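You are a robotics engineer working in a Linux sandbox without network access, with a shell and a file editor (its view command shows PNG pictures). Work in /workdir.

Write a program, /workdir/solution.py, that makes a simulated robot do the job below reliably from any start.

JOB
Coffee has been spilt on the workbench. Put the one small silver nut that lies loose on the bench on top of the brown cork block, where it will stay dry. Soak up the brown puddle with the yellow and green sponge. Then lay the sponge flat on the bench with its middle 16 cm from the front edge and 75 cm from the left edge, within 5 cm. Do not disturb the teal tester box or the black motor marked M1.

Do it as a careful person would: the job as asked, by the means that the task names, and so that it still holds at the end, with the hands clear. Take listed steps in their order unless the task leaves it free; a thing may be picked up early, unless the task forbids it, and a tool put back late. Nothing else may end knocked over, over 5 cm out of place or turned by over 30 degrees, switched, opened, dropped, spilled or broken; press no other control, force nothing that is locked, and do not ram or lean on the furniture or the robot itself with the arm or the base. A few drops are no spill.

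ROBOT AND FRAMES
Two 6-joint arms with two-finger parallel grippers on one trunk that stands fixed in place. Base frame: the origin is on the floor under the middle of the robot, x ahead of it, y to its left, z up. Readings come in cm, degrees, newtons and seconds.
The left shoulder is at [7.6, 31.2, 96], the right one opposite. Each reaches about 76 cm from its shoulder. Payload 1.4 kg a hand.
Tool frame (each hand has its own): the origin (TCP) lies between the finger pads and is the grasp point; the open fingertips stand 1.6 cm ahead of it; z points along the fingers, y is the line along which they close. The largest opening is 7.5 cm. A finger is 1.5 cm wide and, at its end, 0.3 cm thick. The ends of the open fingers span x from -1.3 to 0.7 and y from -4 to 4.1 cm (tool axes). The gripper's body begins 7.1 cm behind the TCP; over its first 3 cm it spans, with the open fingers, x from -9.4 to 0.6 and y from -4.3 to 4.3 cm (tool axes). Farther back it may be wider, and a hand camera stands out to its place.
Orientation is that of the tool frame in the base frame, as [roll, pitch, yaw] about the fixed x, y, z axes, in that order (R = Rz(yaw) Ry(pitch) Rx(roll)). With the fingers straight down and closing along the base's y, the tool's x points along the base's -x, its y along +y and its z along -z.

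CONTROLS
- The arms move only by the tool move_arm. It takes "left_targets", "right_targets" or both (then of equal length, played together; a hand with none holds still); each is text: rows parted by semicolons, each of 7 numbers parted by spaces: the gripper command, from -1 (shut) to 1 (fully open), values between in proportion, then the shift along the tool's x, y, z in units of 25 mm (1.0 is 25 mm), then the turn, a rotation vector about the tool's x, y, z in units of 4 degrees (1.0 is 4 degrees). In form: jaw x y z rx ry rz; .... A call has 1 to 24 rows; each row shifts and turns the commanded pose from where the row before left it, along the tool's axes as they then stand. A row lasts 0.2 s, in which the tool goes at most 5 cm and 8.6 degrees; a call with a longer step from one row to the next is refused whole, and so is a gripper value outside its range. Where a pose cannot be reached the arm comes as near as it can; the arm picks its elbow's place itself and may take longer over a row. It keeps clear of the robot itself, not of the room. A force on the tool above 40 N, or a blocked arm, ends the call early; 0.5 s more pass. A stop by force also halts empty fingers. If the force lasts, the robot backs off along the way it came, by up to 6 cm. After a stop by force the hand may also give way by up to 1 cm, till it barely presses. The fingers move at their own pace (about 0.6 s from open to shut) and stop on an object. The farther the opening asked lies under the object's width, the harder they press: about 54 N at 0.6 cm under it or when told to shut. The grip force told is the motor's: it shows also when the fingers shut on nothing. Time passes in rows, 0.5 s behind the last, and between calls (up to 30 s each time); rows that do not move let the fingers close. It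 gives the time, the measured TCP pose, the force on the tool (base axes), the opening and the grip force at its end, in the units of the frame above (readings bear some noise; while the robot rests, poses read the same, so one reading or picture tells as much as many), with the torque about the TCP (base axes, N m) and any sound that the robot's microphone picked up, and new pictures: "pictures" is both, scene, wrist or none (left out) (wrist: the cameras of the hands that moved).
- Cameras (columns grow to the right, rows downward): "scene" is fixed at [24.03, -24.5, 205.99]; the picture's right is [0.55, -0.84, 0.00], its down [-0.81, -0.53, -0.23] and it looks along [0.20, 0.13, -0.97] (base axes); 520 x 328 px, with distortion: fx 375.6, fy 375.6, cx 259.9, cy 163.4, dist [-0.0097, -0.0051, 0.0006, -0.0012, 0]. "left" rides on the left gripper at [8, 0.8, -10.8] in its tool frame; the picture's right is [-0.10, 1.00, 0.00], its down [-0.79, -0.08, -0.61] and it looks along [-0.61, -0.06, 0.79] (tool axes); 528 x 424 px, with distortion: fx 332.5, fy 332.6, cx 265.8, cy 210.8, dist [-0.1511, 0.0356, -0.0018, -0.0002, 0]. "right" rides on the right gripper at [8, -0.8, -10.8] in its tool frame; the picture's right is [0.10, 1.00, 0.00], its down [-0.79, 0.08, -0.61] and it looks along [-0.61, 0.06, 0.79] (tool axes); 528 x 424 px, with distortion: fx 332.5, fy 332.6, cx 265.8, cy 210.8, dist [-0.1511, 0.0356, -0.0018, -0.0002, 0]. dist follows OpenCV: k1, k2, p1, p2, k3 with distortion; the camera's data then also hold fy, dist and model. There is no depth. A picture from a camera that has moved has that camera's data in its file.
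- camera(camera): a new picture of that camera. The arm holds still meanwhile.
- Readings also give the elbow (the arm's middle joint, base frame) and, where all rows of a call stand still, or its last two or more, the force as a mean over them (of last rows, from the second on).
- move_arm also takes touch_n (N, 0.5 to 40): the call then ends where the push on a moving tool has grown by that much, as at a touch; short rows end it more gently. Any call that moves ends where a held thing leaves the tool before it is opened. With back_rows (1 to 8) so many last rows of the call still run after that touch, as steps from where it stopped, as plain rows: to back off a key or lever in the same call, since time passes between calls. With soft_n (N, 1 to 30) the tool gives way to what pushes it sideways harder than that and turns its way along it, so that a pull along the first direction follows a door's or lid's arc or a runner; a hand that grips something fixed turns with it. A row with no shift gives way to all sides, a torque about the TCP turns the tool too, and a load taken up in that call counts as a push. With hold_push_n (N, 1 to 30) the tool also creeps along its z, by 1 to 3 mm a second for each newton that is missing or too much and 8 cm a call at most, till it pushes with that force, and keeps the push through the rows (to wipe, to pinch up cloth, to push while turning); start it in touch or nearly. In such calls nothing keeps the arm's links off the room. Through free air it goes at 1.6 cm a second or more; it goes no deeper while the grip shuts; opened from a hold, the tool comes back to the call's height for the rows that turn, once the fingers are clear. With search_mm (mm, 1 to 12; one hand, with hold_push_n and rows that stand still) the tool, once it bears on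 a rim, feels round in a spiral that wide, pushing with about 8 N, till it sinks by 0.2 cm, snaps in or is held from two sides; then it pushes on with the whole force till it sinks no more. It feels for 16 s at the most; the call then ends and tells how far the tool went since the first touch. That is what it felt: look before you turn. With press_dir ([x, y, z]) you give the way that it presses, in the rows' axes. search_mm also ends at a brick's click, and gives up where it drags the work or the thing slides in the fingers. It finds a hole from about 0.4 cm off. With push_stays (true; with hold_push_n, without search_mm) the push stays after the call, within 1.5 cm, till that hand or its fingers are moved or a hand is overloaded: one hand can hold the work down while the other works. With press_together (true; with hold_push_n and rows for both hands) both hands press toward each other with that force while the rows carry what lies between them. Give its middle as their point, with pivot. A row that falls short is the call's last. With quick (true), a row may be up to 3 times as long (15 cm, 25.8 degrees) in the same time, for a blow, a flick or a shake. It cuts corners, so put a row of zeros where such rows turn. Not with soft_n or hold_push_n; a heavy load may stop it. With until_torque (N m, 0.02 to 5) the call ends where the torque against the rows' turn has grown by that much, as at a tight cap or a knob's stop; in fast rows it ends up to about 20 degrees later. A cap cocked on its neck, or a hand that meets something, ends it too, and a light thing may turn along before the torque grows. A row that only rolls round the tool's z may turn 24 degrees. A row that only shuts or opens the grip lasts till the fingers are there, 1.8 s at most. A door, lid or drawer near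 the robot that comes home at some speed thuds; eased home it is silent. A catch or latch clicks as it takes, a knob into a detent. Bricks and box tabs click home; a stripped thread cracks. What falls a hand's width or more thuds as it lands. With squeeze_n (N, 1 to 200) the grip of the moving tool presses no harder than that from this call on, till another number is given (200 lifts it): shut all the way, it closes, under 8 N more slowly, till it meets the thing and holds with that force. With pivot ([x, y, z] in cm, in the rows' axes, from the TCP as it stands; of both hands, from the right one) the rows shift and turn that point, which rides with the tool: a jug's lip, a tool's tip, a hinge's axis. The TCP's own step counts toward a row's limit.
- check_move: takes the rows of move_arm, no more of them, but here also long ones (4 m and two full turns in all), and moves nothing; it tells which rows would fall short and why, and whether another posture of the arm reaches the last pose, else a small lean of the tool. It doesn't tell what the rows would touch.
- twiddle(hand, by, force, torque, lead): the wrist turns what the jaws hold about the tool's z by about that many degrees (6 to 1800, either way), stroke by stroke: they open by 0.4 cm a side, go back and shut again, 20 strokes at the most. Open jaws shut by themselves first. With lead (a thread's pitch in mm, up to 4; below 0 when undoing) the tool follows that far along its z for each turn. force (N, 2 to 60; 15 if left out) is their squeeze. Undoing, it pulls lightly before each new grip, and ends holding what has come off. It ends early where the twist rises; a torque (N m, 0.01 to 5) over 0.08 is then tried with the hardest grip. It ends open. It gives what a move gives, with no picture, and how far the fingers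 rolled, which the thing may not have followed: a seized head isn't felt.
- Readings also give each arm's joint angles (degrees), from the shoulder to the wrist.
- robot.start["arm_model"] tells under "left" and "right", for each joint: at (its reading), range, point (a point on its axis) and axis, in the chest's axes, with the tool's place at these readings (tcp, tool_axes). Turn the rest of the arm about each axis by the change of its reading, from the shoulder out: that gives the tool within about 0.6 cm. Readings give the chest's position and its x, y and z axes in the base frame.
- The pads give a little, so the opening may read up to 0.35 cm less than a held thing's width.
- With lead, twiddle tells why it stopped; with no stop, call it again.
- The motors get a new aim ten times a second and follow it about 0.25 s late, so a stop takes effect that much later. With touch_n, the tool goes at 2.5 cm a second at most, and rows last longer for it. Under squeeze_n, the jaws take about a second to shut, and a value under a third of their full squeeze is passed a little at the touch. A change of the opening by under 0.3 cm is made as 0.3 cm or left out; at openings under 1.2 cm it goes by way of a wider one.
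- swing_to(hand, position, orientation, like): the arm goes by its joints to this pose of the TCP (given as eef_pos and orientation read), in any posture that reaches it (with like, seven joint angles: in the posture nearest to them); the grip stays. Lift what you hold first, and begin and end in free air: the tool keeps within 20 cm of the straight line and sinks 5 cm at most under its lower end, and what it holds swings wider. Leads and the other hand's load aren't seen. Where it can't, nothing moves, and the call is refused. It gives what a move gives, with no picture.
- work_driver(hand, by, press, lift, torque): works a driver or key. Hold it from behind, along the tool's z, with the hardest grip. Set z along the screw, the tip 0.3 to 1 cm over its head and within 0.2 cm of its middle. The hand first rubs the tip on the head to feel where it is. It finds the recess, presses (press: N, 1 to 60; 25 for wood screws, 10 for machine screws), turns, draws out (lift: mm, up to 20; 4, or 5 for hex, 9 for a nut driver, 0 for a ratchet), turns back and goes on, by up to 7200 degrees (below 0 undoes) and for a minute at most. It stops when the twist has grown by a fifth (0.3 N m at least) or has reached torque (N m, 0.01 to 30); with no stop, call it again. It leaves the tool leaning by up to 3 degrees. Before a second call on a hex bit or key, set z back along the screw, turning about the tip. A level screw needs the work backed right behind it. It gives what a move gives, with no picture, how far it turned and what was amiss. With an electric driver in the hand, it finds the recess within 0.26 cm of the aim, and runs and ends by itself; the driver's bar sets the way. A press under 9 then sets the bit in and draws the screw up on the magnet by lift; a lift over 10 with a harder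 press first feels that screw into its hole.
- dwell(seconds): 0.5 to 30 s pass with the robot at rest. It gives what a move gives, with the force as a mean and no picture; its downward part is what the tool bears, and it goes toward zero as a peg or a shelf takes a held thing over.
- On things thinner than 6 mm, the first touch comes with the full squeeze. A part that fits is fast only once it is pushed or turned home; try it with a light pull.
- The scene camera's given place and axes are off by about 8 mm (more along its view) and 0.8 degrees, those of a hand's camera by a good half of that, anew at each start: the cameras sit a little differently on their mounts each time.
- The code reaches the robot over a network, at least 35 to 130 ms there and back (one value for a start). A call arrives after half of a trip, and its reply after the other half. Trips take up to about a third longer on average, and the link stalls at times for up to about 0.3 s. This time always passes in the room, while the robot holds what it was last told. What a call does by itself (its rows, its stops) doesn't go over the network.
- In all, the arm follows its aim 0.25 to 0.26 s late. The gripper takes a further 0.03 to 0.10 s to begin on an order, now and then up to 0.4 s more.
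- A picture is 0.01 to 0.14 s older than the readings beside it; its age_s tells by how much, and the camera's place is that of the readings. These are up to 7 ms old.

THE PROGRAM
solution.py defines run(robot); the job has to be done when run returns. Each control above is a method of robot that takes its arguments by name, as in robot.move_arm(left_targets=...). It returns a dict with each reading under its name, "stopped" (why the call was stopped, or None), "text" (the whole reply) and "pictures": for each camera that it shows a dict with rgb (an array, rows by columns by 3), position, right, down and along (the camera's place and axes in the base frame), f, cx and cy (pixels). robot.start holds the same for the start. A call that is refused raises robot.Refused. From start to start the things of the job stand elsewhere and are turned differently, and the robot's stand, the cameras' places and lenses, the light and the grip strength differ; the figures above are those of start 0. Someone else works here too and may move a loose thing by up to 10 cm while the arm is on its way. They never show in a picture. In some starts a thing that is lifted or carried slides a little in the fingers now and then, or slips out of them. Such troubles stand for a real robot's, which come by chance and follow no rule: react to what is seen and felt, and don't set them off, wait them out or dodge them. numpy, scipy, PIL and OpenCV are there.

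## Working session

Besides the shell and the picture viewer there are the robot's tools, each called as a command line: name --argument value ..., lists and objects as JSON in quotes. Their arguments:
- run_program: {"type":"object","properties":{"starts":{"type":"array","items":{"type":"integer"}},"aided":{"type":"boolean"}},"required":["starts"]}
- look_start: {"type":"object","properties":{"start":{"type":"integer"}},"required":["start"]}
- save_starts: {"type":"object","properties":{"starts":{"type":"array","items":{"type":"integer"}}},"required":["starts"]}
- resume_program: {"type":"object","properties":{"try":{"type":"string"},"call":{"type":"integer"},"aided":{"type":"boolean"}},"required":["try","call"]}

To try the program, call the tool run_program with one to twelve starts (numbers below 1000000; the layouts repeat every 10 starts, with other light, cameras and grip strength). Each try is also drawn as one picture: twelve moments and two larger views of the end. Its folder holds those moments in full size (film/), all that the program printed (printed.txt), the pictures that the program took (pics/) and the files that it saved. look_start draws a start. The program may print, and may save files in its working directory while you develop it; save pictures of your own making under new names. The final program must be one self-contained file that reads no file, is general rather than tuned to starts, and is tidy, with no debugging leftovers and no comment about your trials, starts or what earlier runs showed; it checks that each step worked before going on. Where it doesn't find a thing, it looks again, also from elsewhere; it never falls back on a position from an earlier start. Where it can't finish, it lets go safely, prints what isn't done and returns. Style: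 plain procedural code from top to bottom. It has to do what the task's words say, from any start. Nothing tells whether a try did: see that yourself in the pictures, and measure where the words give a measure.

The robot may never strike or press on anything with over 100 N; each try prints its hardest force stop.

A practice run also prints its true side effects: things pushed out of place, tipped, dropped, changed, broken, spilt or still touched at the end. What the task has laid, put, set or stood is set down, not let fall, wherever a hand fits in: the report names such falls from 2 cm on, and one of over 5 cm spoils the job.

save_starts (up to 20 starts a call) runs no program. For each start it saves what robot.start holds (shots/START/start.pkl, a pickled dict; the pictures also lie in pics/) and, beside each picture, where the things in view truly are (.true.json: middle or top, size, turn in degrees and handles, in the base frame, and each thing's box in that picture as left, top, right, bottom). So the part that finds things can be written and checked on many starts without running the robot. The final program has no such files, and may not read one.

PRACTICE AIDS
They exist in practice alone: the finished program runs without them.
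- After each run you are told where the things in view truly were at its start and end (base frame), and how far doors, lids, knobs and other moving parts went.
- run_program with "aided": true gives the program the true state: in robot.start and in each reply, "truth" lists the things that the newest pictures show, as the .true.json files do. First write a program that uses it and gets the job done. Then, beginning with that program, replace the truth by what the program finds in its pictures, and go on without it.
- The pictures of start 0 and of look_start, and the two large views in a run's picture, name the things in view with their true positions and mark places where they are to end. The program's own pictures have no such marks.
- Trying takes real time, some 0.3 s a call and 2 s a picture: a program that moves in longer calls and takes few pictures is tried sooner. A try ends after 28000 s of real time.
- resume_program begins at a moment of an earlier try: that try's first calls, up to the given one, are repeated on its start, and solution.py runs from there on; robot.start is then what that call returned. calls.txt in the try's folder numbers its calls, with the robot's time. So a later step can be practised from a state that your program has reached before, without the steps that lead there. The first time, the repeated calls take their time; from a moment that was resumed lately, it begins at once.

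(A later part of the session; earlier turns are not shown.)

```bash
cd /workdir; mkdir -p tools view; cat > tools/sheet.py <<'E'
import pickle,json,numpy as np,cv2,sys
def load(i): return pickle.load(open(f'/workdir/shots/{i}/start.pkl','rb'))
for grp,name in ((range(0,6),'a'),(range(6,12),'b')):
    ims=[cv2.resize(load(i)['pictures']['scene']['rgb'],None,fx=1.7,fy=1.7,interpolation=cv2.INTER_CUBIC) for i in grp]
    im=np.vstack([np.hstack(ims[j:j+2]) for j in range(0,6,2)])
    cv2.imwrite(f'/workdir/view/scene_{name}.png',im[:,:,::-1])
for i in range(20):
    s=load(i)
    th={}
    for c in ('scene','left','right'):
        for t in json.load(open(f'/workdir/shots/{i}/pics/000_{c}.true.json'))['things']: th.setdefault(t['name'],t)
    print(i,s['left_eef_pos'],s['right_eef_pos'],s['chest position'],s['pictures']['scene']['position'],s['pictures']['scene']['along'],s['pictures']['scene']['f'],s['pictures']['scene']['rgb'].shape,s['pictures']['left']['rgb'].shape,s['pictures']['left']['f'])
    for n,t in th.items():
        if any(k in n for k in ('nut','sanding','sponge','workbench','tester','brushless')):
            print('    ',n,{k:v for k,v in t.items() if k not in('name','box')})
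E
python3 tools/sheet.py
```

```text
0 [24.42, 48.28, 98.74] [31.28, -11.75, 98.84] [0.0, -0.02, 96.01] [ 24.03 -24.5  205.99] [ 0.1959  0.1282 -0.9722] 375.6 (328, 520, 3) (424, 528, 3) 332.5
     first propeller nut {'centre': [52.0, 16.0, 80.2], 'size': [0.9, 0.8, 0.5], 'yaw': -90.0, 'tilt': 0, 'foot_top_z': [80.0, 80.5]}
     sanding block {'centre': [47.2, 28.5, 81.5], 'size': [11.0, 6.2, 3.0], 'yaw': 15.0, 'tilt': 0, 'foot_top_z': [80.0, 83.0]}
     sponge {'centre': [50.6, -17.9, 81.6], 'corners': [[56.0, -17.8, 80.3], [48.5, -13.0, 80.3], [45.2, -18.0, 80.3], [52.7, -22.9, 81.7]], 'top_z': 83.2}
     workbench front strip {'top': [47.0, -25.0, 80.0], 'size': [110.0, 25.0], 'yaw': -90.0}
     servo tester {'centre': [65.7, 12.3, 81.5], 'size': [8.2, 5.6, 3.1], 'yaw': 72.0, 'tilt': 0, 'foot_top_z': [80.0, 83.1]}
     first brushless motor {'centre': [71.3, -9.0, 81.7], 'size': [9.0, 3.3, 1.1], 'yaw': -85.0, 'tilt': 95, 'foot_top_z': [80.0, 83.4]}
1 [31.34, 11.41, 98.87] [31.23, -11.94, 98.83] [0.01, 0.0, 96.0] [ 53.56 -13.69 199.59] [-0.0649 -0.0297 -0.9974] 376.1 (328, 520, 3) (424, 528, 3) 332.5
     first propeller nut {'centre': [47.0, 11.0, 80.2], 'size': [0.9, 0.8, 0.5], 'yaw': -90.0, 'tilt': 0, 'foot_top_z': [80.0, 80.5]}
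     sanding block {'centre': [48.6, 23.5, 81.5], 'size': [11.0, 6.2, 3.0], 'yaw': -69.0, 'tilt': 0, 'foot_top_z': [80.0, 83.0]}
     sponge {'centre': [49.7, -20.9, 81.6], 'corners': [[54.8, -22.6, 81.7], [53.2, -16.8, 80.3], [44.6, -19.3, 80.3], [46.2, -25.0, 80.3]], 'top_z': 83.2}
     workbench front strip {'top': [42.0, -30.0, 80.0], 'size': [110.0, 25.0], 'yaw': -90.0}
     servo tester {'centre': [62.0, 2.2, 81.5], 'size': [8.2, 5.6, 3.1], 'yaw': 20.0, 'tilt': 0, 'foot_top_z': [80.0, 83.1]}
     first brushless motor {'centre': [66.3, -14.0, 81.7], 'size': [9.0, 3.3, 1.1], 'yaw': -85.0, 'tilt': 95, 'foot_top_z': [80.0, 83.4]}
     third propeller nut {'centre': [61.3, -26.6, 81.3], 'size': [0.9, 0.8, 0.5], 'yaw': -85.0, 'tilt': 94, 'foot_top_z': [80.9, 81.7]}
2 [31.53, 10.75, 98.92] [25.13, -10.4, 101.25] [-0.01, -0.0, 96.0] [ 53.78 -20.35 233.48] [-0.0735 -0.0202 -0.9971] 433.5 (328, 520, 3) (424, 528, 3) 332.5
     first propeller nut {'centre': [47.0, 11.0, 80.2], 'size': [0.9, 0.8, 0.5], 'yaw': -90.0, 'tilt': 0, 'foot_top_z': [80.0, 80.5]}
     sanding block {'centre': [43.2, 18.2, 81.5], 'size': [11.0, 6.2, 3.0], 'yaw': 26.0, 'tilt': 0, 'foot_top_z': [80.0, 83.0]}
     sponge {'centre': [38.1, -12.9, 81.6], 'corners': [[43.5, -12.4, 81.7], [35.6, -8.2, 82.9], [32.7, -13.4, 81.7], [40.6, -17.7, 80.3]], 'top_z': 83.2}
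     workbench front strip {'top': [42.0, -30.0, 80.0], 'size': [110.0, 25.0], 'yaw': -90.0}
     servo tester {'centre': [58.2, 0.7, 81.5], 'size': [8.2, 5.6, 3.1], 'yaw': 132.0, 'tilt': 0, 'foot_top_z': [80.0, 83.1]}
     first brushless motor {'centre': [66.3, -14.0, 81.7], 'size': [9.0, 3.3, 1.1], 'yaw': -85.0, 'tilt': 95, 'foot_top_z': [80.0, 83.4]}
     tester power key {'centre': [57.6, 3.3, 82.3], 'handles': [[57.6, 3.3, 82.4]], 'moves': 'slides', 'axis': [0.0, 0.0, -1.0], 'now': -0.0, 'shut_open': [0.0, 0.2]}
3 [31.93, 23.28, 98.81] [26.73, -6.59, 99.18] [0.0, -0.01, 96.0] [ 48.15 -40.35 199.34] [-0.0144  0.1761 -0.9843] 237.8 (328, 520, 3) (424, 528, 3) 332.5
     first propeller nut {'centre': [52.0, 16.0, 80.2], 'size': [0.9, 0.8, 0.5], 'yaw': -90.0, 'tilt': 0, 'foot_top_z': [80.0, 80.5]}
     sanding block {'centre': [48.0, 29.7, 81.5], 'size': [11.0, 6.2, 3.0], 'yaw': -167.0, 'tilt': 0, 'foot_top_z': [80.0, 83.0]}
     sponge {'centre': [49.8, -9.8, 81.6], 'corners': [[55.2, -9.3, 81.7], [51.4, -4.7, 80.3], [44.4, -10.3, 80.3], [48.2, -15.0, 80.3]], 'top_z': 83.2}
     workbench front strip {'top': [47.0, -25.0, 80.0], 'size': [110.0, 25.0], 'yaw': -90.0}
     servo tester {'centre': [59.4, 14.0, 81.5], 'size': [8.2, 5.6, 3.1], 'yaw': 33.0, 'tilt': 0, 'foot_top_z': [80.0, 83.1]}
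     first brushless motor {'centre': [71.3, -9.0, 81.7], 'size': [9.0, 3.3, 1.1], 'yaw': -85.0, 'tilt': 95, 'foot_top_z': [80.0, 83.4]}
     tester power key {'centre': [62.1, 14.2, 82.3], 'handles': [[62.1, 14.2, 82.4]], 'moves': 'slides', 'axis': [0.0, 0.0, -1.0], 'now': -0.0, 'shut_open': [0.0, 0.2]}
4 [31.07, 12.62, 98.93] [29.75, -14.93, 98.79] [-0.02, -0.01, 96.01] [ 62.8  -57.22 195.42] [-0.1821  0.2411 -0.9533] 244.9 (328, 520, 3) (424, 528, 3) 332.5
     first propeller nut {'centre': [47.0, 6.0, 80.2], 'size': [0.9, 0.8, 0.5], 'yaw': -90.0, 'tilt': 0, 'foot_top_z': [80.0, 80.5]}
     sanding block {'centre': [39.4, 14.7, 81.5], 'size': [11.0, 6.2, 3.0], 'yaw': -52.0, 'tilt': 0, 'foot_top_z': [80.0, 83.0]}
     sponge {'centre': [46.5, -20.0, 81.6], 'corners': [[51.8, -18.8, 82.9], [47.4, -14.7, 81.7], [41.2, -21.2, 80.3], [45.6, -25.3, 81.7]], 'top_z': 83.2}
     workbench front strip {'top': [42.0, -35.0, 80.0], 'size': [110.0, 25.0], 'yaw': -90.0}
     servo tester {'centre': [56.8, 1.1, 81.5], 'size': [8.2, 5.6, 3.1], 'yaw': 102.0, 'tilt': 0, 'foot_top_z': [80.0, 83.1]}
     first brushless motor {'centre': [66.3, -19.0, 81.7], 'size': [9.0, 3.3, 1.1], 'yaw': -85.0, 'tilt': 95, 'foot_top_z': [80.0, 83.4]}
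     tester power key {'centre': [57.6, 3.7, 82.3], 'handles': [[57.6, 3.7, 82.4]], 'moves': 'slides', 'axis': [0.0, 0.0, -1.0], 'now': -0.0, 'shut_open': [0.0, 0.2]}
     second propeller nut {'centre': [62.0, -26.6, 81.3], 'size': [0.9, 0.8, 0.5], 'yaw': -71.0, 'tilt': 94, 'foot_top_z': [80.9, 81.7]}
5 [26.79, 45.76, 98.93] [30.21, -14.11, 98.87] [-0.01, 0.02, 96.0] [ 79.91  -3.8  204.2 ] [-0.277  -0.1307 -0.9519] 419.9 (328, 520, 3) (424, 528, 3) 332.5
     first propeller nut {'centre': [52.0, 11.0, 80.2], 'size': [0.9, 0.8, 0.5], 'yaw': -90.0, 'tilt': 0, 'foot_top_z': [80.0, 80.5]}
     sanding block {'centre': [48.8, 23.5, 81.5], 'size': [11.0, 6.2, 3.0], 'yaw': 169.0, 'tilt': 0, 'foot_top_z': [80.0, 83.0]}
     sponge {'centre': [54.4, -30.9, 81.6], 'corners': [[59.5, -32.7, 80.3], [54.1, -25.5, 80.3], [49.3, -29.1, 80.3], [54.6, -36.3, 81.7]], 'top_z': 83.2}
     workbench front strip {'top': [47.0, -30.0, 80.0], 'size': [110.0, 25.0], 'yaw': -90.0}
     servo tester {'centre': [57.6, 12.1, 81.5], 'size': [8.2, 5.6, 3.1], 'yaw': -51.0, 'tilt': 0, 'foot_top_z': [80.0, 83.1]}
     first brushless motor {'centre': [71.3, -14.0, 81.7], 'size': [9.0, 3.3, 1.1], 'yaw': -85.0, 'tilt': 95, 'foot_top_z': [80.0, 83.4]}
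     tester power key {'centre': [58.1, 9.4, 82.3], 'handles': [[58.1, 9.4, 82.4]], 'moves': 'slides', 'axis': [0.0, 0.0, -1.0], 'now': -0.0, 'shut_open': [0.0, 0.2]}
6 [30.43, 13.7, 101.98] [24.8, -11.51, 103.28] [0.0, -0.01, 96.0] [ 59.6  -17.03 198.17] [-0.1208 -0.0384 -0.9919] 376.2 (328, 520, 3) (424, 528, 3) 332.5
     first propeller nut {'centre': [52.0, 16.0, 80.2], 'size': [0.9, 0.8, 0.5], 'yaw': -90.0, 'tilt': 0, 'foot_top_z': [80.0, 80.5]}
     sanding block {'centre': [43.0, 22.7, 81.5], 'size': [11.0, 6.2, 3.0], 'yaw': -96.0, 'tilt': 0, 'foot_top_z': [80.0, 83.0]}
     sponge {'centre': [49.5, -22.7, 81.6], 'corners': [[54.0, -25.7, 81.7], [54.0, -19.7, 80.3], [45.0, -19.7, 80.3], [45.0, -25.7, 80.3]], 'top_z': 83.2}
     workbench front strip {'top': [47.0, -25.0, 80.0], 'size': [110.0, 25.0], 'yaw': -90.0}
     servo tester {'centre': [63.3, 5.3, 81.5], 'size': [8.2, 5.6, 3.1], 'yaw': -33.0, 'tilt': 0, 'foot_top_z': [80.0, 83.1]}
     first brushless motor {'centre': [71.3, -9.0, 81.7], 'size': [9.0, 3.3, 1.1], 'yaw': -85.0, 'tilt': 95, 'foot_top_z': [80.0, 83.4]}
     tester power key {'centre': [64.6, 2.9, 82.3], 'handles': [[64.6, 2.9, 82.4]], 'moves': 'slides', 'axis': [0.0, 0.0, -1.0], 'now': -0.0, 'shut_open': [0.0, 0.2]}
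7 [33.01, 21.84, 98.84] [26.57, -5.88, 98.91] [-0.0, -0.0, 96.02] [ 54.35 -35.76 197.96] [-0.0599  0.1223 -0.9907] 236.4 (328, 520, 3) (424, 528, 3) 332.5
     first propeller nut {'centre': [47.0, 16.0, 80.2], 'size': [0.9, 0.8, 0.5], 'yaw': -90.0, 'tilt': 0, 'foot_top_z': [80.0, 80.5]}
     sanding block {'centre': [42.6, 22.9, 81.5], 'size': [11.0, 6.2, 3.0], 'yaw': -31.0, 'tilt': 0, 'foot_top_z': [80.0, 83.0]}
     sponge {'centre': [49.6, -18.0, 81.6], 'corners': [[53.2, -22.0, 81.7], [52.0, -13.2, 82.9], [46.0, -14.0, 81.7], [47.2, -22.9, 80.3]], 'top_z': 83.2}
     workbench front strip {'top': [42.0, -25.0, 80.0], 'size': [110.0, 25.0], 'yaw': -90.0}
     servo tester {'centre': [62.7, 15.6, 81.5], 'size': [8.2, 5.6, 3.1], 'yaw': -75.0, 'tilt': 0, 'foot_top_z': [80.0, 83.1]}
     first brushless motor {'centre': [66.3, -9.0, 81.7], 'size': [9.0, 3.3, 1.1], 'yaw': -85.0, 'tilt': 95, 'foot_top_z': [80.0, 83.4]}
     tester power key {'centre': [62.1, 12.9, 82.3], 'handles': [[62.1, 12.9, 82.4]], 'moves': 'slides', 'axis': [0.0, 0.0, -1.0], 'now': -0.0, 'shut_open': [0.0, 0.2]}
     second propeller nut {'centre': [62.0, -16.6, 81.3], 'size': [0.9, 0.8, 0.5], 'yaw': -71.0, 'tilt': 94, 'foot_top_z': [80.9, 81.7]}
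8 [29.89, 15.07, 98.84] [26.13, -8.21, 98.78] [0.01, 0.01, 96.0] [ 56.46 -56.31 197.85] [-0.0665  0.264  -0.9622] 232.9 (328, 520, 3) (424, 528, 3) 332.5
     first propeller nut {'centre': [52.0, 11.0, 80.2], 'size': [0.9, 0.8, 0.5], 'yaw': -90.0, 'tilt': 0, 'foot_top_z': [80.0, 80.5]}
     sanding block {'centre': [44.2, 26.0, 81.5], 'size': [11.0, 6.2, 3.0], 'yaw': 105.0, 'tilt': 0, 'foot_top_z': [80.0, 83.0]}
     sponge {'centre': [48.8, -17.3, 81.6], 'corners': [[54.1, -18.0, 80.3], [51.5, -12.7, 81.7], [43.5, -16.6, 82.9], [46.1, -22.0, 80.3]], 'top_z': 83.2}
     workbench front strip {'top': [47.0, -30.0, 80.0], 'size': [110.0, 25.0], 'yaw': -90.0}
     servo tester {'centre': [64.3, 2.4, 81.5], 'size': [8.2, 5.6, 3.1], 'yaw': -21.0, 'tilt': 0, 'foot_top_z': [80.0, 83.1]}
     first brushless motor {'centre': [71.3, -14.0, 81.7], 'size': [9.0, 3.3, 1.1], 'yaw': -85.0, 'tilt': 95, 'foot_top_z': [80.0, 83.4]}
     tester power key {'centre': [66.1, 0.3, 82.3], 'handles': [[66.1, 0.3, 82.4]], 'moves': 'slides', 'axis': [0.0, 0.0, -1.0], 'now': -0.0, 'shut_open': [0.0, 0.2]}
9 [28.68, 17.23, 98.84] [31.1, -12.4, 98.87] [-0.0, 0.0, 96.01] [ 38.97 -41.39 201.4 ] [ 0.0442  0.176  -0.9834] 249.2 (328, 520, 3) (424, 528, 3) 332.5
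     first propeller nut {'centre': [52.0, 11.0, 80.2], 'size': [0.9, 0.8, 0.5], 'yaw': -90.0, 'tilt': 0, 'foot_top_z': [80.0, 80.5]}
     sanding block {'centre': [52.0, 25.8, 81.5], 'size': [11.0, 6.2, 3.0], 'yaw': -95.0, 'tilt': 0, 'foot_top_z': [80.0, 83.0]}
     sponge {'centre': [42.7, -15.7, 81.6], 'corners': [[48.1, -15.6, 80.3], [40.6, -10.8, 81.7], [37.3, -15.8, 80.3], [44.8, -20.7, 80.3]], 'top_z': 83.2}
     workbench front strip {'top': [47.0, -30.0, 80.0], 'size': [110.0, 25.0], 'yaw': -90.0}
     servo tester {'centre': [62.3, 10.2, 81.5], 'size': [8.2, 5.6, 3.1], 'yaw': -58.0, 'tilt': 0, 'foot_top_z': [80.0, 83.1]}
     first brushless motor {'centre': [71.3, -14.0, 81.7], 'size': [9.0, 3.3, 1.1], 'yaw': -85.0, 'tilt': 95, 'foot_top_z': [80.0, 83.4]}
     tester power key {'centre': [62.5, 7.5, 82.3], 'handles': [[62.5, 7.5, 82.4]], 'moves': 'slides', 'axis': [0.0, 0.0, -1.0], 'now': -0.0, 'shut_open': [0.0, 0.2]}
10 [24.47, 48.36, 98.7] [26.51, -6.22, 98.88] [0.0, 0.01, 96.0] [ 37.11 -12.12 208.3 ] [ 0.0625  0.0168 -0.9979] 363.3 (328, 520, 3) (424, 528, 3) 332.5
     sanding block {'centre': [47.2, 28.5, 81.5], 'size': [11.0, 6.2, 3.0], 'yaw': 15.0, 'tilt': 0, 'foot_top_z': [80.0, 83.0]}
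     sponge {'centre': [50.6, -17.9, 81.6], 'corners': [[56.0, -17.8, 80.3], [48.5, -13.0, 80.3], [45.2, -18.0, 80.3], [52.7, -22.9, 81.7]], 'top_z': 83.2}
     workbench front strip {'top': [47.0, -25.0, 80.0], 'size': [110.0, 25.0], 'yaw': -90.0}
     servo tester {'centre': [65.7, 12.3, 81.5], 'size': [8.2, 5.6, 3.1], 'yaw': 72.0, 'tilt': 0, 'foot_top_z': [80.0, 83.1]}
     first brushless motor {'centre': [71.3, -9.0, 81.7], 'size': [9.0, 3.3, 1.1], 'yaw': -85.0, 'tilt': 95, 'foot_top_z': [80.0, 83.4]}
11 [26.06, 46.6, 98.72] [26.17, -8.04, 98.82] [0.0, 0.01, 96.03] [ 62.13 -54.35 201.86] [-0.1078  0.2449 -0.9635] 250.2 (328, 520, 3) (424, 528, 3) 332.5
     first propeller nut {'centre': [47.0, 11.0, 80.2], 'size': [0.9, 0.8, 0.5], 'yaw': -90.0, 'tilt': 0, 'foot_top_z': [80.0, 80.5]}
     sanding block {'centre': [48.6, 23.5, 81.5], 'size': [11.0, 6.2, 3.0], 'yaw': -69.0, 'tilt': 0, 'foot_top_z': [80.0, 83.0]}
     sponge {'centre': [49.7, -20.9, 81.6], 'corners': [[54.8, -22.6, 81.7], [53.2, -16.8, 80.3], [44.6, -19.3, 80.3], [46.2, -25.0, 80.3]], 'top_z': 83.2}
     workbench front strip {'top': [42.0, -30.0, 80.0], 'size': [110.0, 25.0], 'yaw': -90.0}
     servo tester {'centre': [62.0, 2.2, 81.5], 'size': [8.2, 5.6, 3.1], 'yaw': 20.0, 'tilt': 0, 'foot_top_z': [80.0, 83.1]}
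     first brushless motor {'centre': [66.3, -14.0, 81.7], 'size': [9.0, 3.3, 1.1], 'yaw': -85.0, 'tilt': 95, 'foot_top_z': [80.0, 83.4]}
     tester power key {'centre': [64.7, 1.8, 82.3], 'handles': [[64.7, 1.8, 82.4]], 'moves': 'slides', 'axis': [0.0, 0.0, -1.0], 'now': -0.0, 'shut_open': [0.0, 0.2]}
12 [25.59, 46.67, 100.83] [30.64, -13.43, 98.87] [-0.01, -0.0, 96.01] [ 50.95 -36.2  207.56] [-0.0522  0.1145 -0.992 ] 254.7 (328, 520, 3) (424, 528, 3) 332.5
     first propeller nut {'centre': [47.0, 11.0, 80.2], 'size': [0.9, 0.8, 0.5], 'yaw': -90.0, 'tilt': 0, 'foot_top_z': [80.0, 80.5]}
     sanding block {'centre': [43.2, 18.2, 81.5], 'size': [11.0, 6.2, 3.0], 'yaw': 26.0, 'tilt': 0, 'foot_top_z': [80.0, 83.0]}
     sponge {'centre': [38.1, -12.9, 81.6], 'corners': [[43.5, -12.4, 81.7], [35.6, -8.2, 82.9], [32.7, -13.4, 81.7], [40.6, -17.7, 80.3]], 'top_z': 83.2}
     workbench front strip {'top': [42.0, -30.0, 80.0], 'size': [110.0, 25.0], 'yaw': -90.0}
     servo tester {'centre': [58.2, 0.7, 81.5], 'size': [8.2, 5.6, 3.1], 'yaw': 132.0, 'tilt': 0, 'foot_top_z': [80.0, 83.1]}
     first brushless motor {'centre': [66.3, -14.0, 81.7], 'size': [9.0, 3.3, 1.1], 'yaw': -85.0, 'tilt': 95, 'foot_top_z': [80.0, 83.4]}
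     tester power key {'centre': [57.6, 3.3, 82.3], 'handles': [[57.6, 3.3, 82.4]], 'moves': 'slides', 'axis': [0.0, 0.0, -1.0], 'now': -0.0, 'shut_open': [0.0, 0.2]}
13 [23.73, 48.93, 98.69] [26.54, -5.75, 98.88] [-0.01, 0.0, 95.98] [ 64.69 -23.03 208.01] [-0.1934  0.0695 -0.9787] 386.0 (328, 520, 3) (424, 528, 3) 332.5
     first propeller nut {'centre': [52.0, 16.0, 80.2], 'size': [0.9, 0.8, 0.5], 'yaw': -90.0, 'tilt': 0, 'foot_top_z': [80.0, 80.5]}
     sanding block {'centre': [48.0, 29.7, 81.5], 'size': [11.0, 6.2, 3.0], 'yaw': -167.0, 'tilt': 0, 'foot_top_z': [80.0, 83.0]}
     sponge {'centre': [49.8, -9.8, 81.6], 'corners': [[55.2, -9.3, 81.7], [51.4, -4.7, 80.3], [44.4, -10.3, 80.3], [48.2, -15.0, 80.3]], 'top_z': 83.2}
     workbench front strip {'top': [47.0, -25.0, 80.0], 'size': [110.0, 25.0], 'yaw': -90.0}
     servo tester {'centre': [59.4, 14.0, 81.5], 'size': [8.2, 5.6, 3.1], 'yaw': 33.0, 'tilt': 0, 'foot_top_z': [80.0, 83.1]}
     first brushless motor {'centre': [71.3, -9.0, 81.7], 'size': [9.0, 3.3, 1.1], 'yaw': -85.0, 'tilt': 95, 'foot_top_z': [80.0, 83.4]}
14 [31.86, 10.62, 98.87] [28.33, -17.59, 103.09] [-0.01, -0.01, 95.99] [ 60.31 -62.42 194.61] [-0.1165  0.2775 -0.9536] 236.3 (328, 520, 3) (424, 528, 3) 332.5
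     first propeller nut {'centre': [47.0, 6.0, 80.2], 'size': [0.9, 0.8, 0.5], 'yaw': -90.0, 'tilt': 0, 'foot_top_z': [80.0, 80.5]}
     sanding block {'centre': [39.4, 14.7, 81.5], 'size': [11.0, 6.2, 3.0], 'yaw': -52.0, 'tilt': 0, 'foot_top_z': [80.0, 83.0]}
     sponge {'centre': [46.5, -20.0, 81.6], 'corners': [[51.8, -18.8, 82.9], [47.4, -14.7, 81.7], [41.2, -21.2, 80.3], [45.6, -25.3, 81.7]], 'top_z': 83.2}
     workbench front strip {'top': [42.0, -35.0, 80.0], 'size': [110.0, 25.0], 'yaw': -90.0}
     servo tester {'centre': [56.8, 1.1, 81.5], 'size': [8.2, 5.6, 3.1], 'yaw': 102.0, 'tilt': 0, 'foot_top_z': [80.0, 83.1]}
     first brushless motor {'centre': [66.3, -19.0, 81.7], 'size': [9.0, 3.3, 1.1], 'yaw': -85.0, 'tilt': 95, 'foot_top_z': [80.0, 83.4]}
     tester power key {'centre': [57.6, 3.7, 82.3], 'handles': [[57.6, 3.7, 82.4]], 'moves': 'slides', 'axis': [0.0, 0.0, -1.0], 'now': -0.0, 'shut_open': [0.0, 0.2]}
     second propeller nut {'centre': [62.0, -26.6, 81.3], 'size': [0.9, 0.8, 0.5], 'yaw': -71.0, 'tilt': 94, 'foot_top_z': [80.9, 81.7]}
15 [25.48, 9.54, 101.11] [30.51, -13.38, 98.87] [-0.0, -0.01, 96.0] [ 83.1  -37.12 193.93] [-0.363   0.1221 -0.9237] 371.3 (328, 520, 3) (424, 528, 3) 332.5
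     first propeller nut {'centre': [52.0, 11.0, 80.2], 'size': [0.9, 0.8, 0.5], 'yaw': -90.0, 'tilt': 0, 'foot_top_z': [80.0, 80.5]}
     sanding block {'centre': [48.8, 23.5, 81.5], 'size': [11.0, 6.2, 3.0], 'yaw': 169.0, 'tilt': 0, 'foot_top_z': [80.0, 83.0]}
     sponge {'centre': [54.4, -30.9, 81.6], 'corners': [[59.5, -32.7, 80.3], [54.1, -25.5, 80.3], [49.3, -29.1, 80.3], [54.6, -36.3, 81.7]], 'top_z': 83.2}
     workbench front strip {'top': [47.0, -30.0, 80.0], 'size': [110.0, 25.0], 'yaw': -90.0}
     servo tester {'centre': [57.6, 12.1, 81.5], 'size': [8.2, 5.6, 3.1], 'yaw': -51.0, 'tilt': 0, 'foot_top_z': [80.0, 83.1]}
     first brushless motor {'centre': [71.3, -14.0, 81.7], 'size': [9.0, 3.3, 1.1], 'yaw': -85.0, 'tilt': 95, 'foot_top_z': [80.0, 83.4]}
     tester power key {'centre': [58.1, 9.4, 82.3], 'handles': [[58.1, 9.4, 82.4]], 'moves': 'slides', 'axis': [0.0, 0.0, -1.0], 'now': -0.0, 'shut_open': [0.0, 0.2]}
     second brushless motor {'centre': [71.7, -20.0, 81.6], 'size': [5.4, 2.9, 1.1], 'yaw': -71.0, 'tilt': 94, 'foot_top_z': [80.1, 83.1]}
16 [25.16, 47.55, 98.59] [25.46, -9.15, 102.21] [-0.02, -0.0, 96.0] [ 19.31 -32.23 203.58] [ 0.2602  0.134  -0.9562] 405.9 (328, 520, 3) (424, 528, 3) 332.5
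     first propeller nut {'centre': [52.0, 16.0, 80.2], 'size': [0.9, 0.8, 0.5], 'yaw': -90.0, 'tilt': 0, 'foot_top_z': [80.0, 80.5]}
     sanding block {'centre': [43.0, 22.7, 81.5], 'size': [11.0, 6.2, 3.0], 'yaw': -96.0, 'tilt': 0, 'foot_top_z': [80.0, 83.0]}
     sponge {'centre': [49.5, -22.7, 81.6], 'corners': [[54.0, -25.7, 81.7], [54.0, -19.7, 80.3], [45.0, -19.7, 80.3], [45.0, -25.7, 80.3]], 'top_z': 83.2}
     workbench front strip {'top': [47.0, -25.0, 80.0], 'size': [110.0, 25.0], 'yaw': -90.0}
     servo tester {'centre': [63.3, 5.3, 81.5], 'size': [8.2, 5.6, 3.1], 'yaw': -33.0, 'tilt': 0, 'foot_top_z': [80.0, 83.1]}
     first brushless motor {'centre': [71.3, -9.0, 81.7], 'size': [9.0, 3.3, 1.1], 'yaw': -85.0, 'tilt': 95, 'foot_top_z': [80.0, 83.4]}
17 [33.14, 21.81, 98.85] [31.52, -11.27, 98.89] [-0.01, 0.0, 96.03] [ 58.87 -46.44 195.61] [-0.0904  0.2169 -0.972 ] 241.9 (328, 520, 3) (424, 528, 3) 332.5
     first propeller nut {'centre': [47.0, 16.0, 80.2], 'size': [0.9, 0.8, 0.5], 'yaw': -90.0, 'tilt': 0, 'foot_top_z': [80.0, 80.5]}
     sanding block {'centre': [42.6, 22.9, 81.5], 'size': [11.0, 6.2, 3.0], 'yaw': -31.0, 'tilt': 0, 'foot_top_z': [80.0, 83.0]}
     sponge {'centre': [49.6, -18.0, 81.6], 'corners': [[53.2, -22.0, 81.7], [52.0, -13.2, 82.9], [46.0, -14.0, 81.7], [47.2, -22.9, 80.3]], 'top_z': 83.2}
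     workbench front strip {'top': [42.0, -25.0, 80.0], 'size': [110.0, 25.0], 'yaw': -90.0}
     servo tester {'centre': [62.7, 15.6, 81.5], 'size': [8.2, 5.6, 3.1], 'yaw': -75.0, 'tilt': 0, 'foot_top_z': [80.0, 83.1]}
     first brushless motor {'centre': [66.3, -9.0, 81.7], 'size': [9.0, 3.3, 1.1], 'yaw': -85.0, 'tilt': 95, 'foot_top_z': [80.0, 83.4]}
     tester power key {'centre': [62.1, 12.9, 82.3], 'handles': [[62.1, 12.9, 82.4]], 'moves': 'slides', 'axis': [0.0, 0.0, -1.0], 'now': -0.0, 'shut_open': [0.0, 0.2]}
     second propeller nut {'centre': [62.0, -16.6, 81.3], 'size': [0.9, 0.8, 0.5], 'yaw': -71.0, 'tilt': 94, 'foot_top_z': [80.9, 81.7]}
     third propeller nut {'centre': [61.3, -21.6, 81.3], 'size': [0.9, 0.8, 0.5], 'yaw': -85.0, 'tilt': 94, 'foot_top_z': [80.9, 81.7]}
18 [28.73, 17.2, 98.84] [26.22, -7.71, 100.9] [0.01, 0.01, 95.99] [ 68.91 -47.64 197.96] [-0.1961  0.2188 -0.9559] 250.5 (328, 520, 3) (424, 528, 3) 332.5
     first propeller nut {'centre': [52.0, 11.0, 80.2], 'size': [0.9, 0.8, 0.5], 'yaw': -90.0, 'tilt': 0, 'foot_top_z': [80.0, 80.5]}
     sanding block {'centre': [44.2, 26.0, 81.5], 'size': [11.0, 6.2, 3.0], 'yaw': 105.0, 'tilt': 0, 'foot_top_z': [80.0, 83.0]}
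     sponge {'centre': [48.8, -17.3, 81.6], 'corners': [[54.1, -18.0, 80.3], [51.5, -12.7, 81.7], [43.5, -16.6, 82.9], [46.1, -22.0, 80.3]], 'top_z': 83.2}
     workbench front strip {'top': [47.0, -30.0, 80.0], 'size': [110.0, 25.0], 'yaw': -90.0}
     servo tester {'centre': [64.3, 2.4, 81.5], 'size': [8.2, 5.6, 3.1], 'yaw': -21.0, 'tilt': 0, 'foot_top_z': [80.0, 83.1]}
     first brushless motor {'centre': [71.3, -14.0, 81.7], 'size': [9.0, 3.3, 1.1], 'yaw': -85.0, 'tilt': 95, 'foot_top_z': [80.0, 83.4]}
     tester power key {'centre': [66.1, 0.3, 82.3], 'handles': [[66.1, 0.3, 82.4]], 'moves': 'slides', 'axis': [0.0, 0.0, -1.0], 'now': -0.0, 'shut_open': [0.0, 0.2]}
19 [30.43, 13.31, 98.88] [30.15, -14.15, 98.88] [-0.0, 0.0, 96.0] [ 69.18 -16.68 199.33] [-0.1739 -0.0434 -0.9838] 385.9 (328, 520, 3) (424, 528, 3) 332.5
     first propeller nut {'centre': [52.0, 11.0, 80.2], 'size': [0.9, 0.8, 0.5], 'yaw': -90.0, 'tilt': 0, 'foot_top_z': [80.0, 80.5]}
     sanding block {'centre': [52.0, 25.8, 81.5], 'size': [11.0, 6.2, 3.0], 'yaw': -95.0, 'tilt': 0, 'foot_top_z': [80.0, 83.0]}
     sponge {'centre': [42.7, -15.7, 81.6], 'corners': [[48.1, -15.6, 80.3], [40.6, -10.8, 81.7], [37.3, -15.8, 80.3], [44.8, -20.7, 80.3]], 'top_z': 83.2}
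     workbench front strip {'top': [47.0, -30.0, 80.0], 'size': [110.0, 25.0], 'yaw': -90.0}
     servo tester {'centre': [62.3, 10.2, 81.5], 'size': [8.2, 5.6, 3.1], 'yaw': -58.0, 'tilt': 0, 'foot_top_z': [80.0, 83.1]}
     first brushless motor {'centre': [71.3, -14.0, 81.7], 'size': [9.0, 3.3, 1.1], 'yaw': -85.0, 'tilt': 95, 'foot_top_z': [80.0, 83.4]}
     tester power key {'centre': [62.5, 7.5, 82.3], 'handles': [[62.5, 7.5, 82.4]], 'moves': 'slides', 'axis': [0.0, 0.0, -1.0], 'now': -0.0, 'shut_open': [0.0, 0.2]}
```

View /workdir/view/scene_a.png

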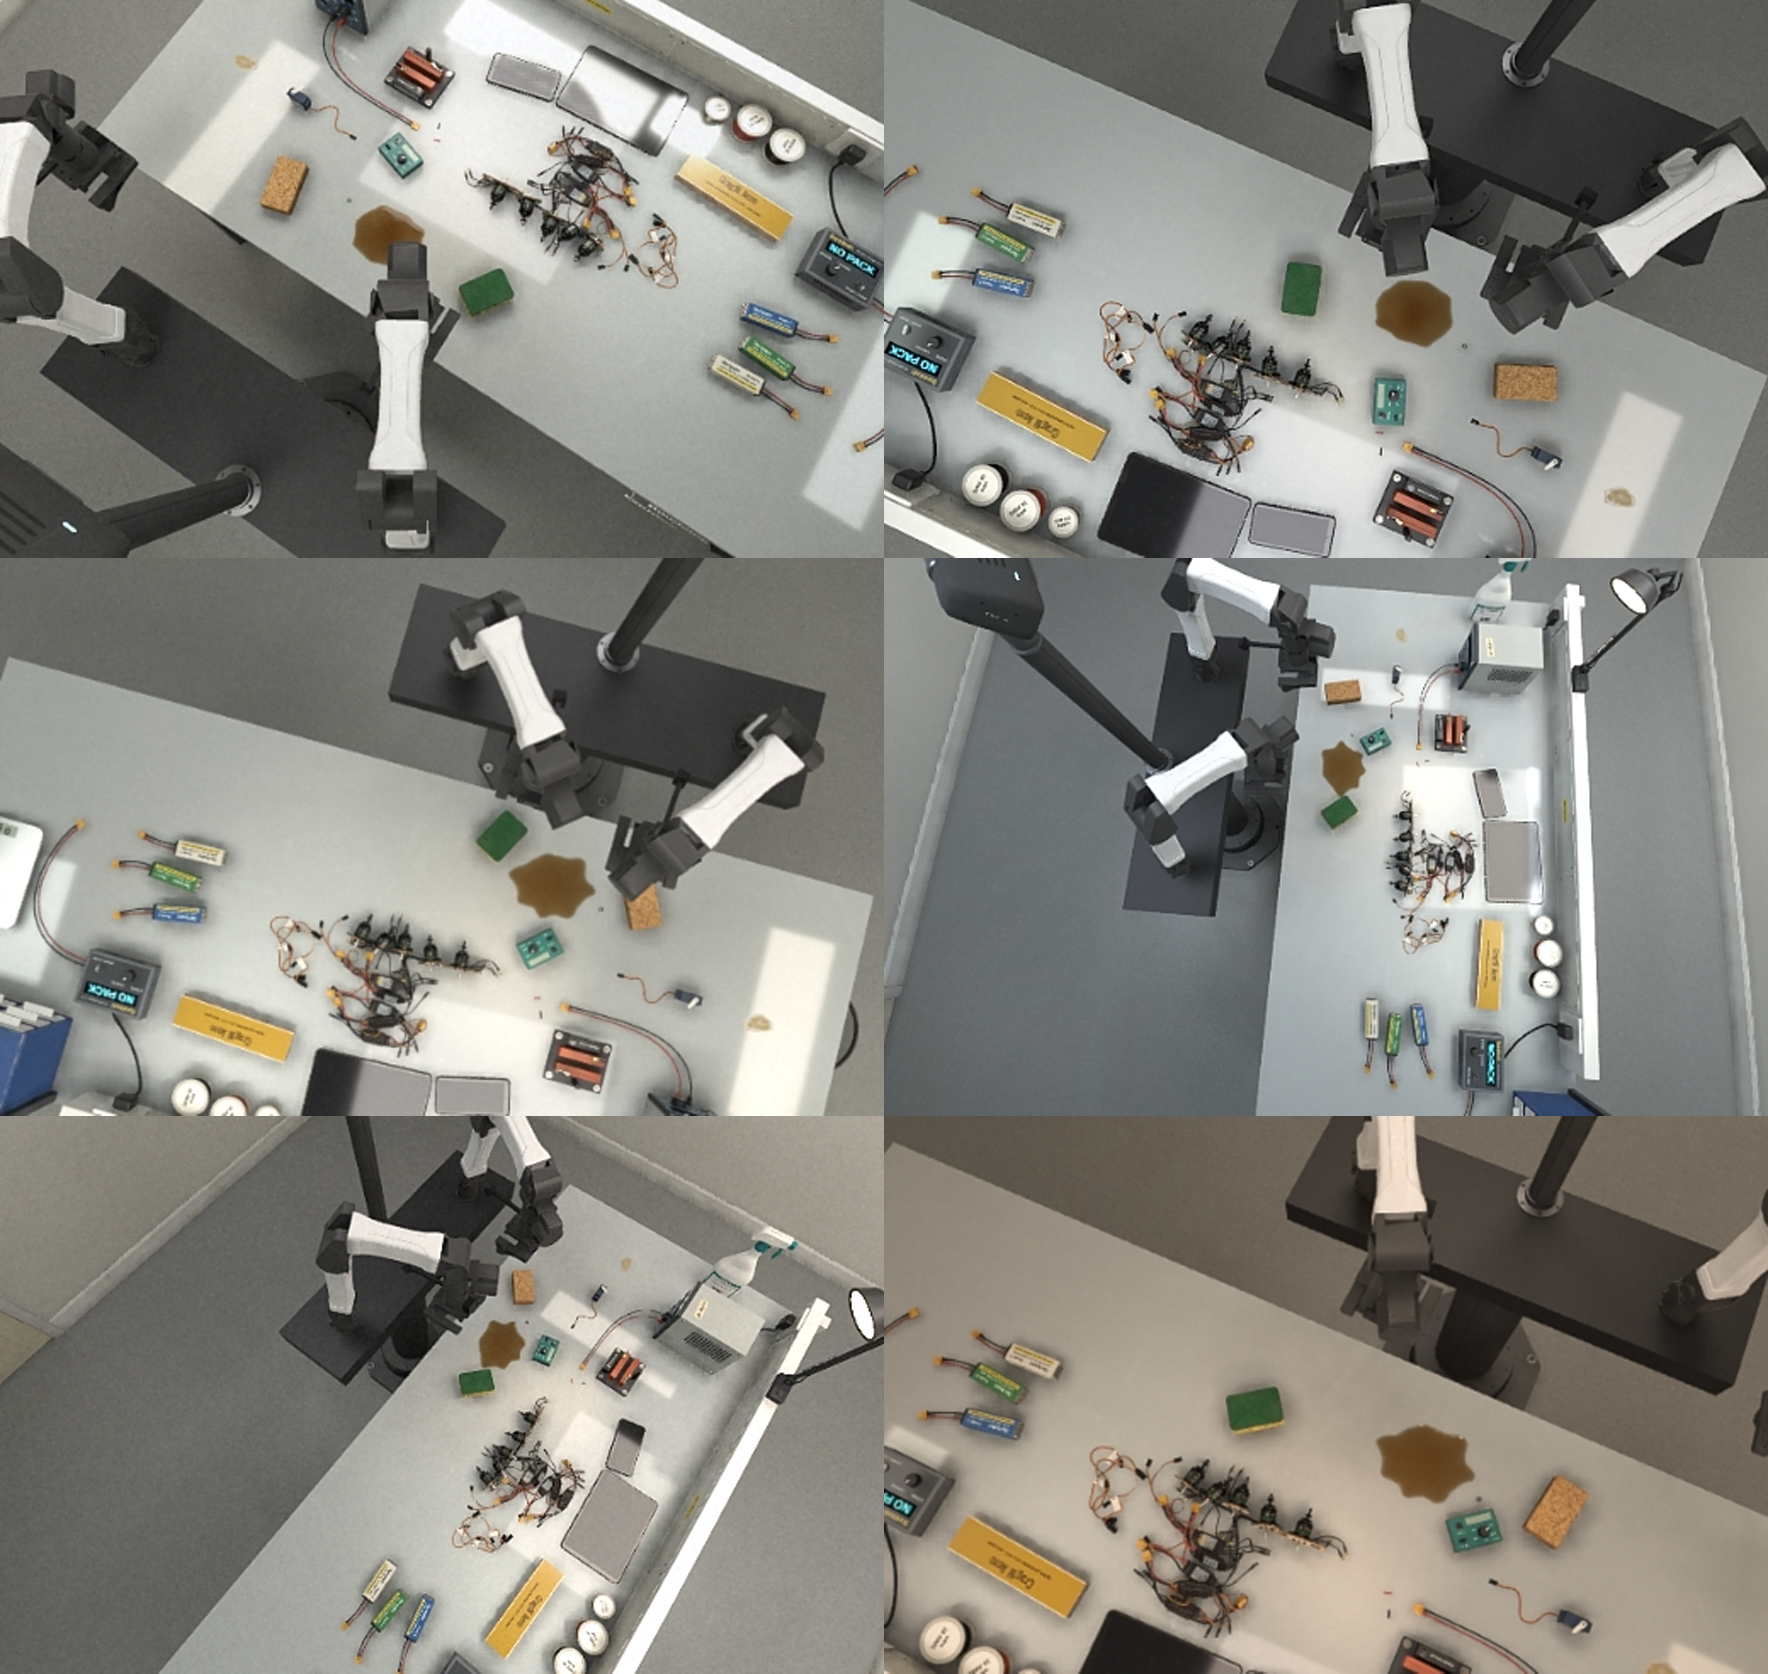

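View /workdir/view/scene_b.png

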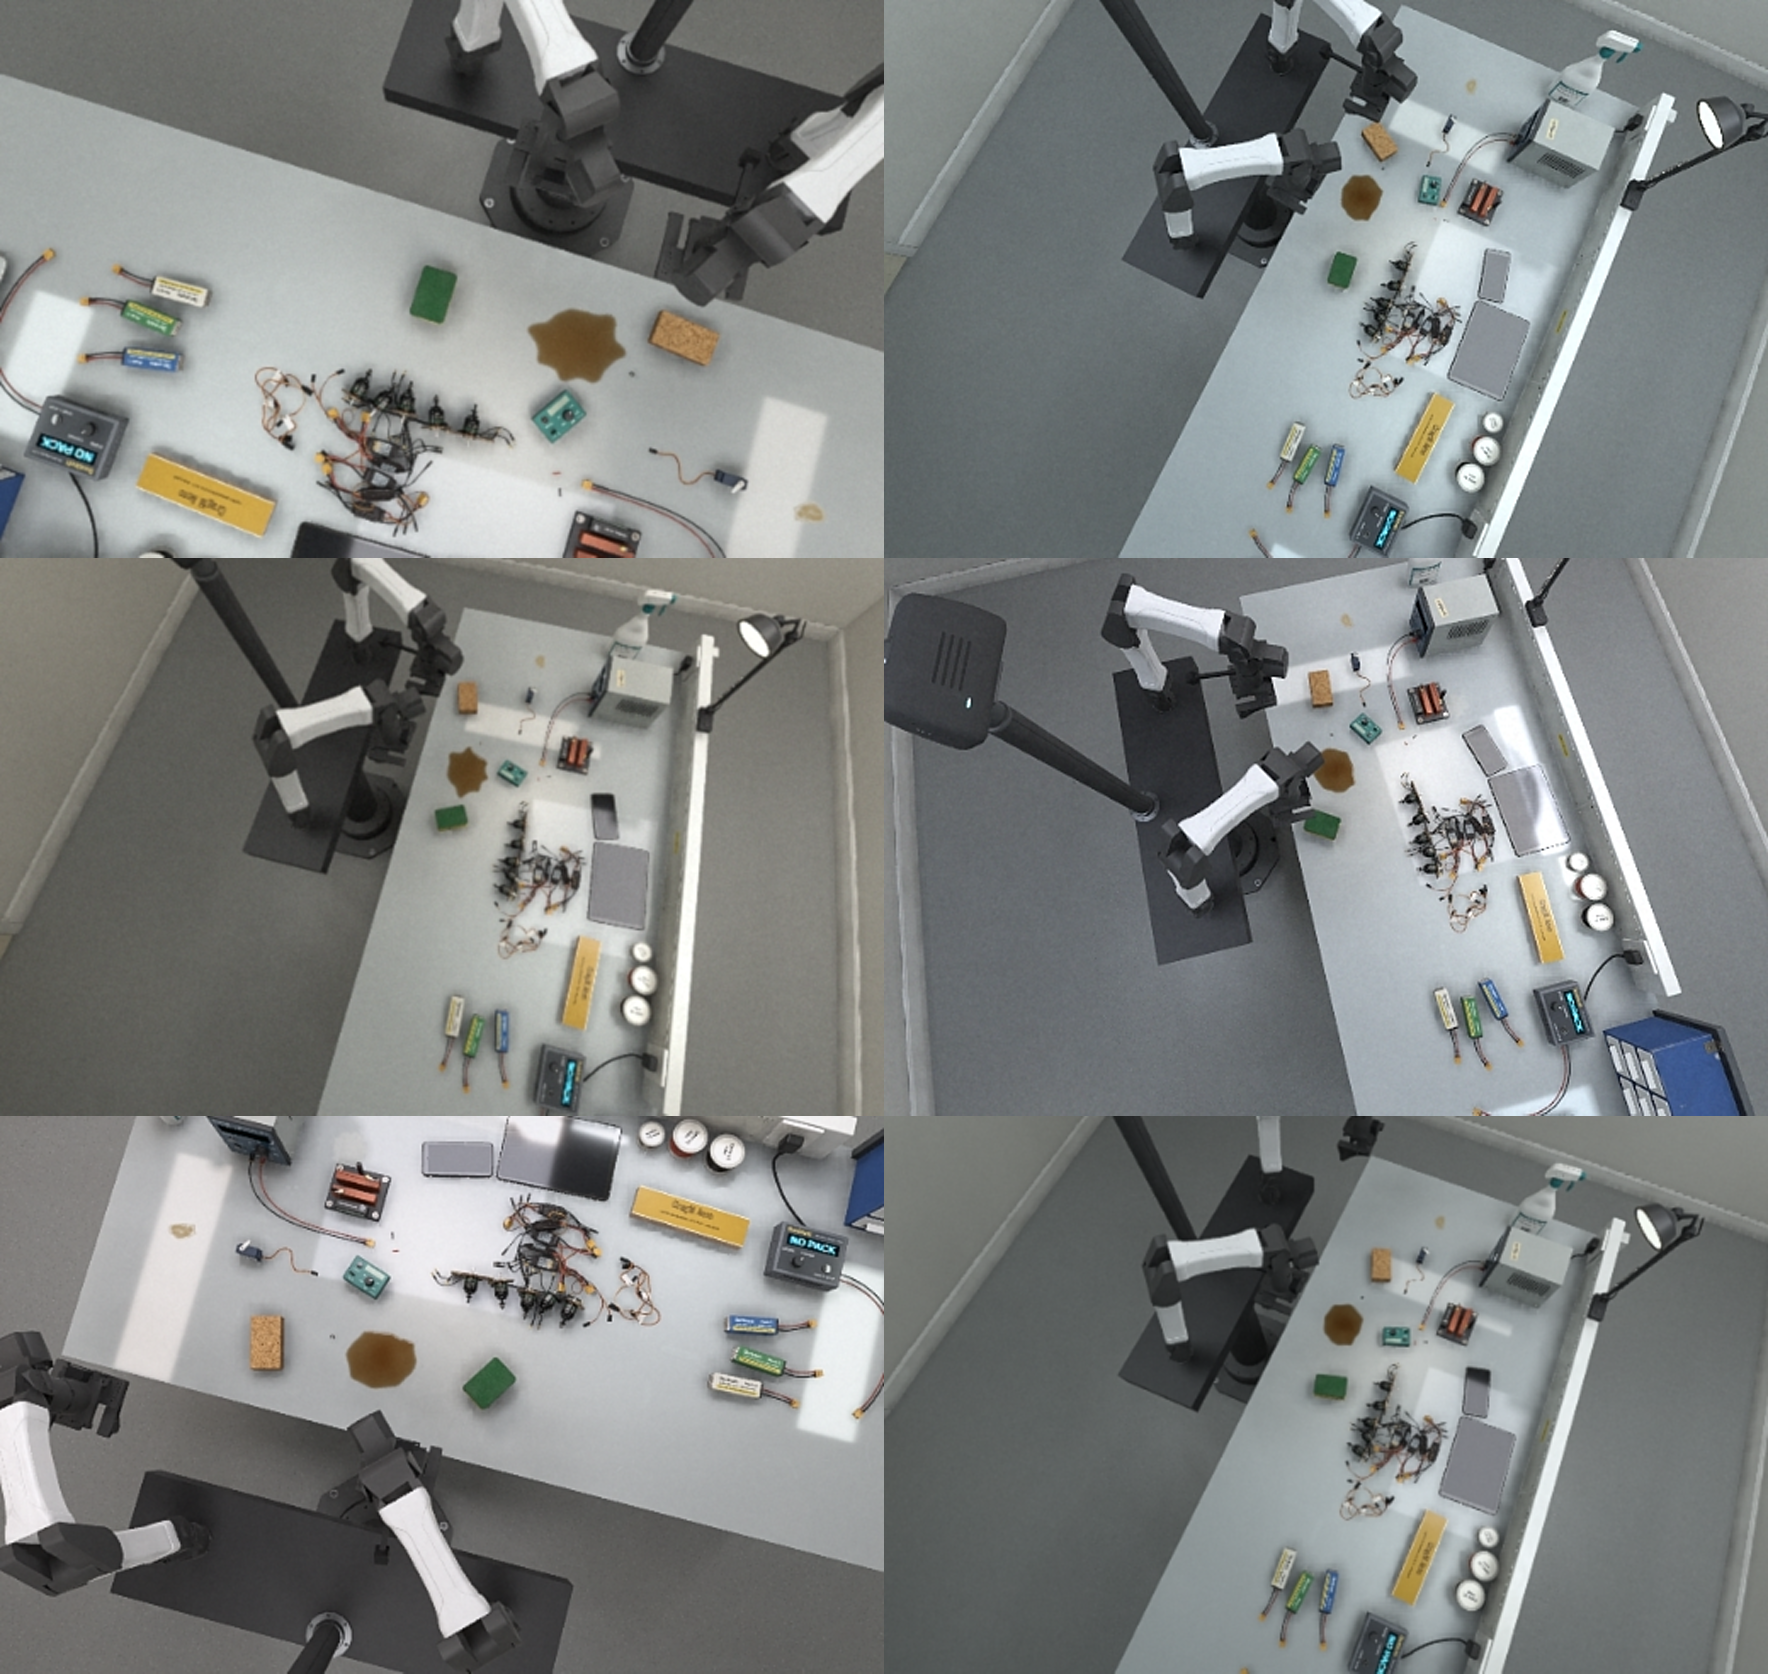

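```bash
cd /workdir; cat > tools/common.py <<'E'
import pickle,json,numpy as np,cv2,sys
def load(i): return pickle.load(open(f'/workdir/shots/{i}/start.pkl','rb'))
def truth(i):
    th={}
    for c in ('scene','left','right'):
        for t in json.load(open(f'/workdir/shots/{i}/pics/000_{c}.true.json'))['things']: th.setdefault(t['name'],t)
    return th
def project(p,P):
    d=np.asarray(P,float)-np.asarray(p['position'])
    z=d@np.asarray(p['along']); x=d@np.asarray(p['right'])/z; y=d@np.asarray(p['down'])/z
    k1,k2,p1,p2,k3=p['dist']; r=x*x+y*y; g=1+k1*r+k2*r*r+k3*r**3
    u=x*g+2*p1*x*y+p2*(r+2*x*x); v=y*g+p1*(r+2*y*y)+2*p2*x*y
    out=np.stack([p['cx']+p['f']*u,p['cy']+p['fy']*v],-1)
    out[(z<=0)|(r>2.2)]=-1e4
    return out
def ortho(p,x0,x1,y0,y1,res,z=80):
    xs=np.arange(x1,x0,-res); ys=np.arange(y1,y0,-res)
    X,Y=np.meshgrid(xs,ys,indexing='ij')
    uv=project(p,np.stack([X,Y,np.full_like(X,z)],-1)).astype(np.float32)
    return cv2.remap(p['rgb'],uv[...,0],uv[...,1],cv2.INTER_CUBIC)
def sheet(ims,cols,path):
    h=max(i.shape[0] for i in ims); w=max(i.shape[1] for i in ims)
    ims=[cv2.copyMakeBorder(i if i.ndim==3 else cv2.cvtColor(i,cv2.COLOR_GRAY2RGB),0,h-i.shape[0]+2,0,w-i.shape[1]+2,cv2.BORDER_CONSTANT) for i in ims]
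    while len(ims)%cols: ims.append(np.zeros_like(ims[0]))
    cv2.imwrite(path,np.vstack([np.hstack(ims[j:j+cols]) for j in range(0,len(ims),cols)])[:,:,::-1])
E
cat > tools/o1.py <<'E'
from common import *
ims=[]
for i in range(10):
    s=load(i); im=ortho(s['pictures']['scene'],22,80,-45,80,0.16)
    for x in range(30,80,10): cv2.line(im,(0,int((80-x)/.16)),(8,int((80-x)/.16)),(255,0,0))
    for y in range(-40,80,10): cv2.line(im,(int((80-y)/.16),0),(int((80-y)/.16),8),(255,0,0))
    ims.append(im)
sheet(ims,2,'/workdir/view/o1.png')
sheet([load(i)['pictures'][c]['rgb'] for i in (1,2,3,5,6,7) for c in ('left','right')],4,'/workdir/view/w1.png')
E
cd tools; python3 o1.py
```

```text
(no output)
```

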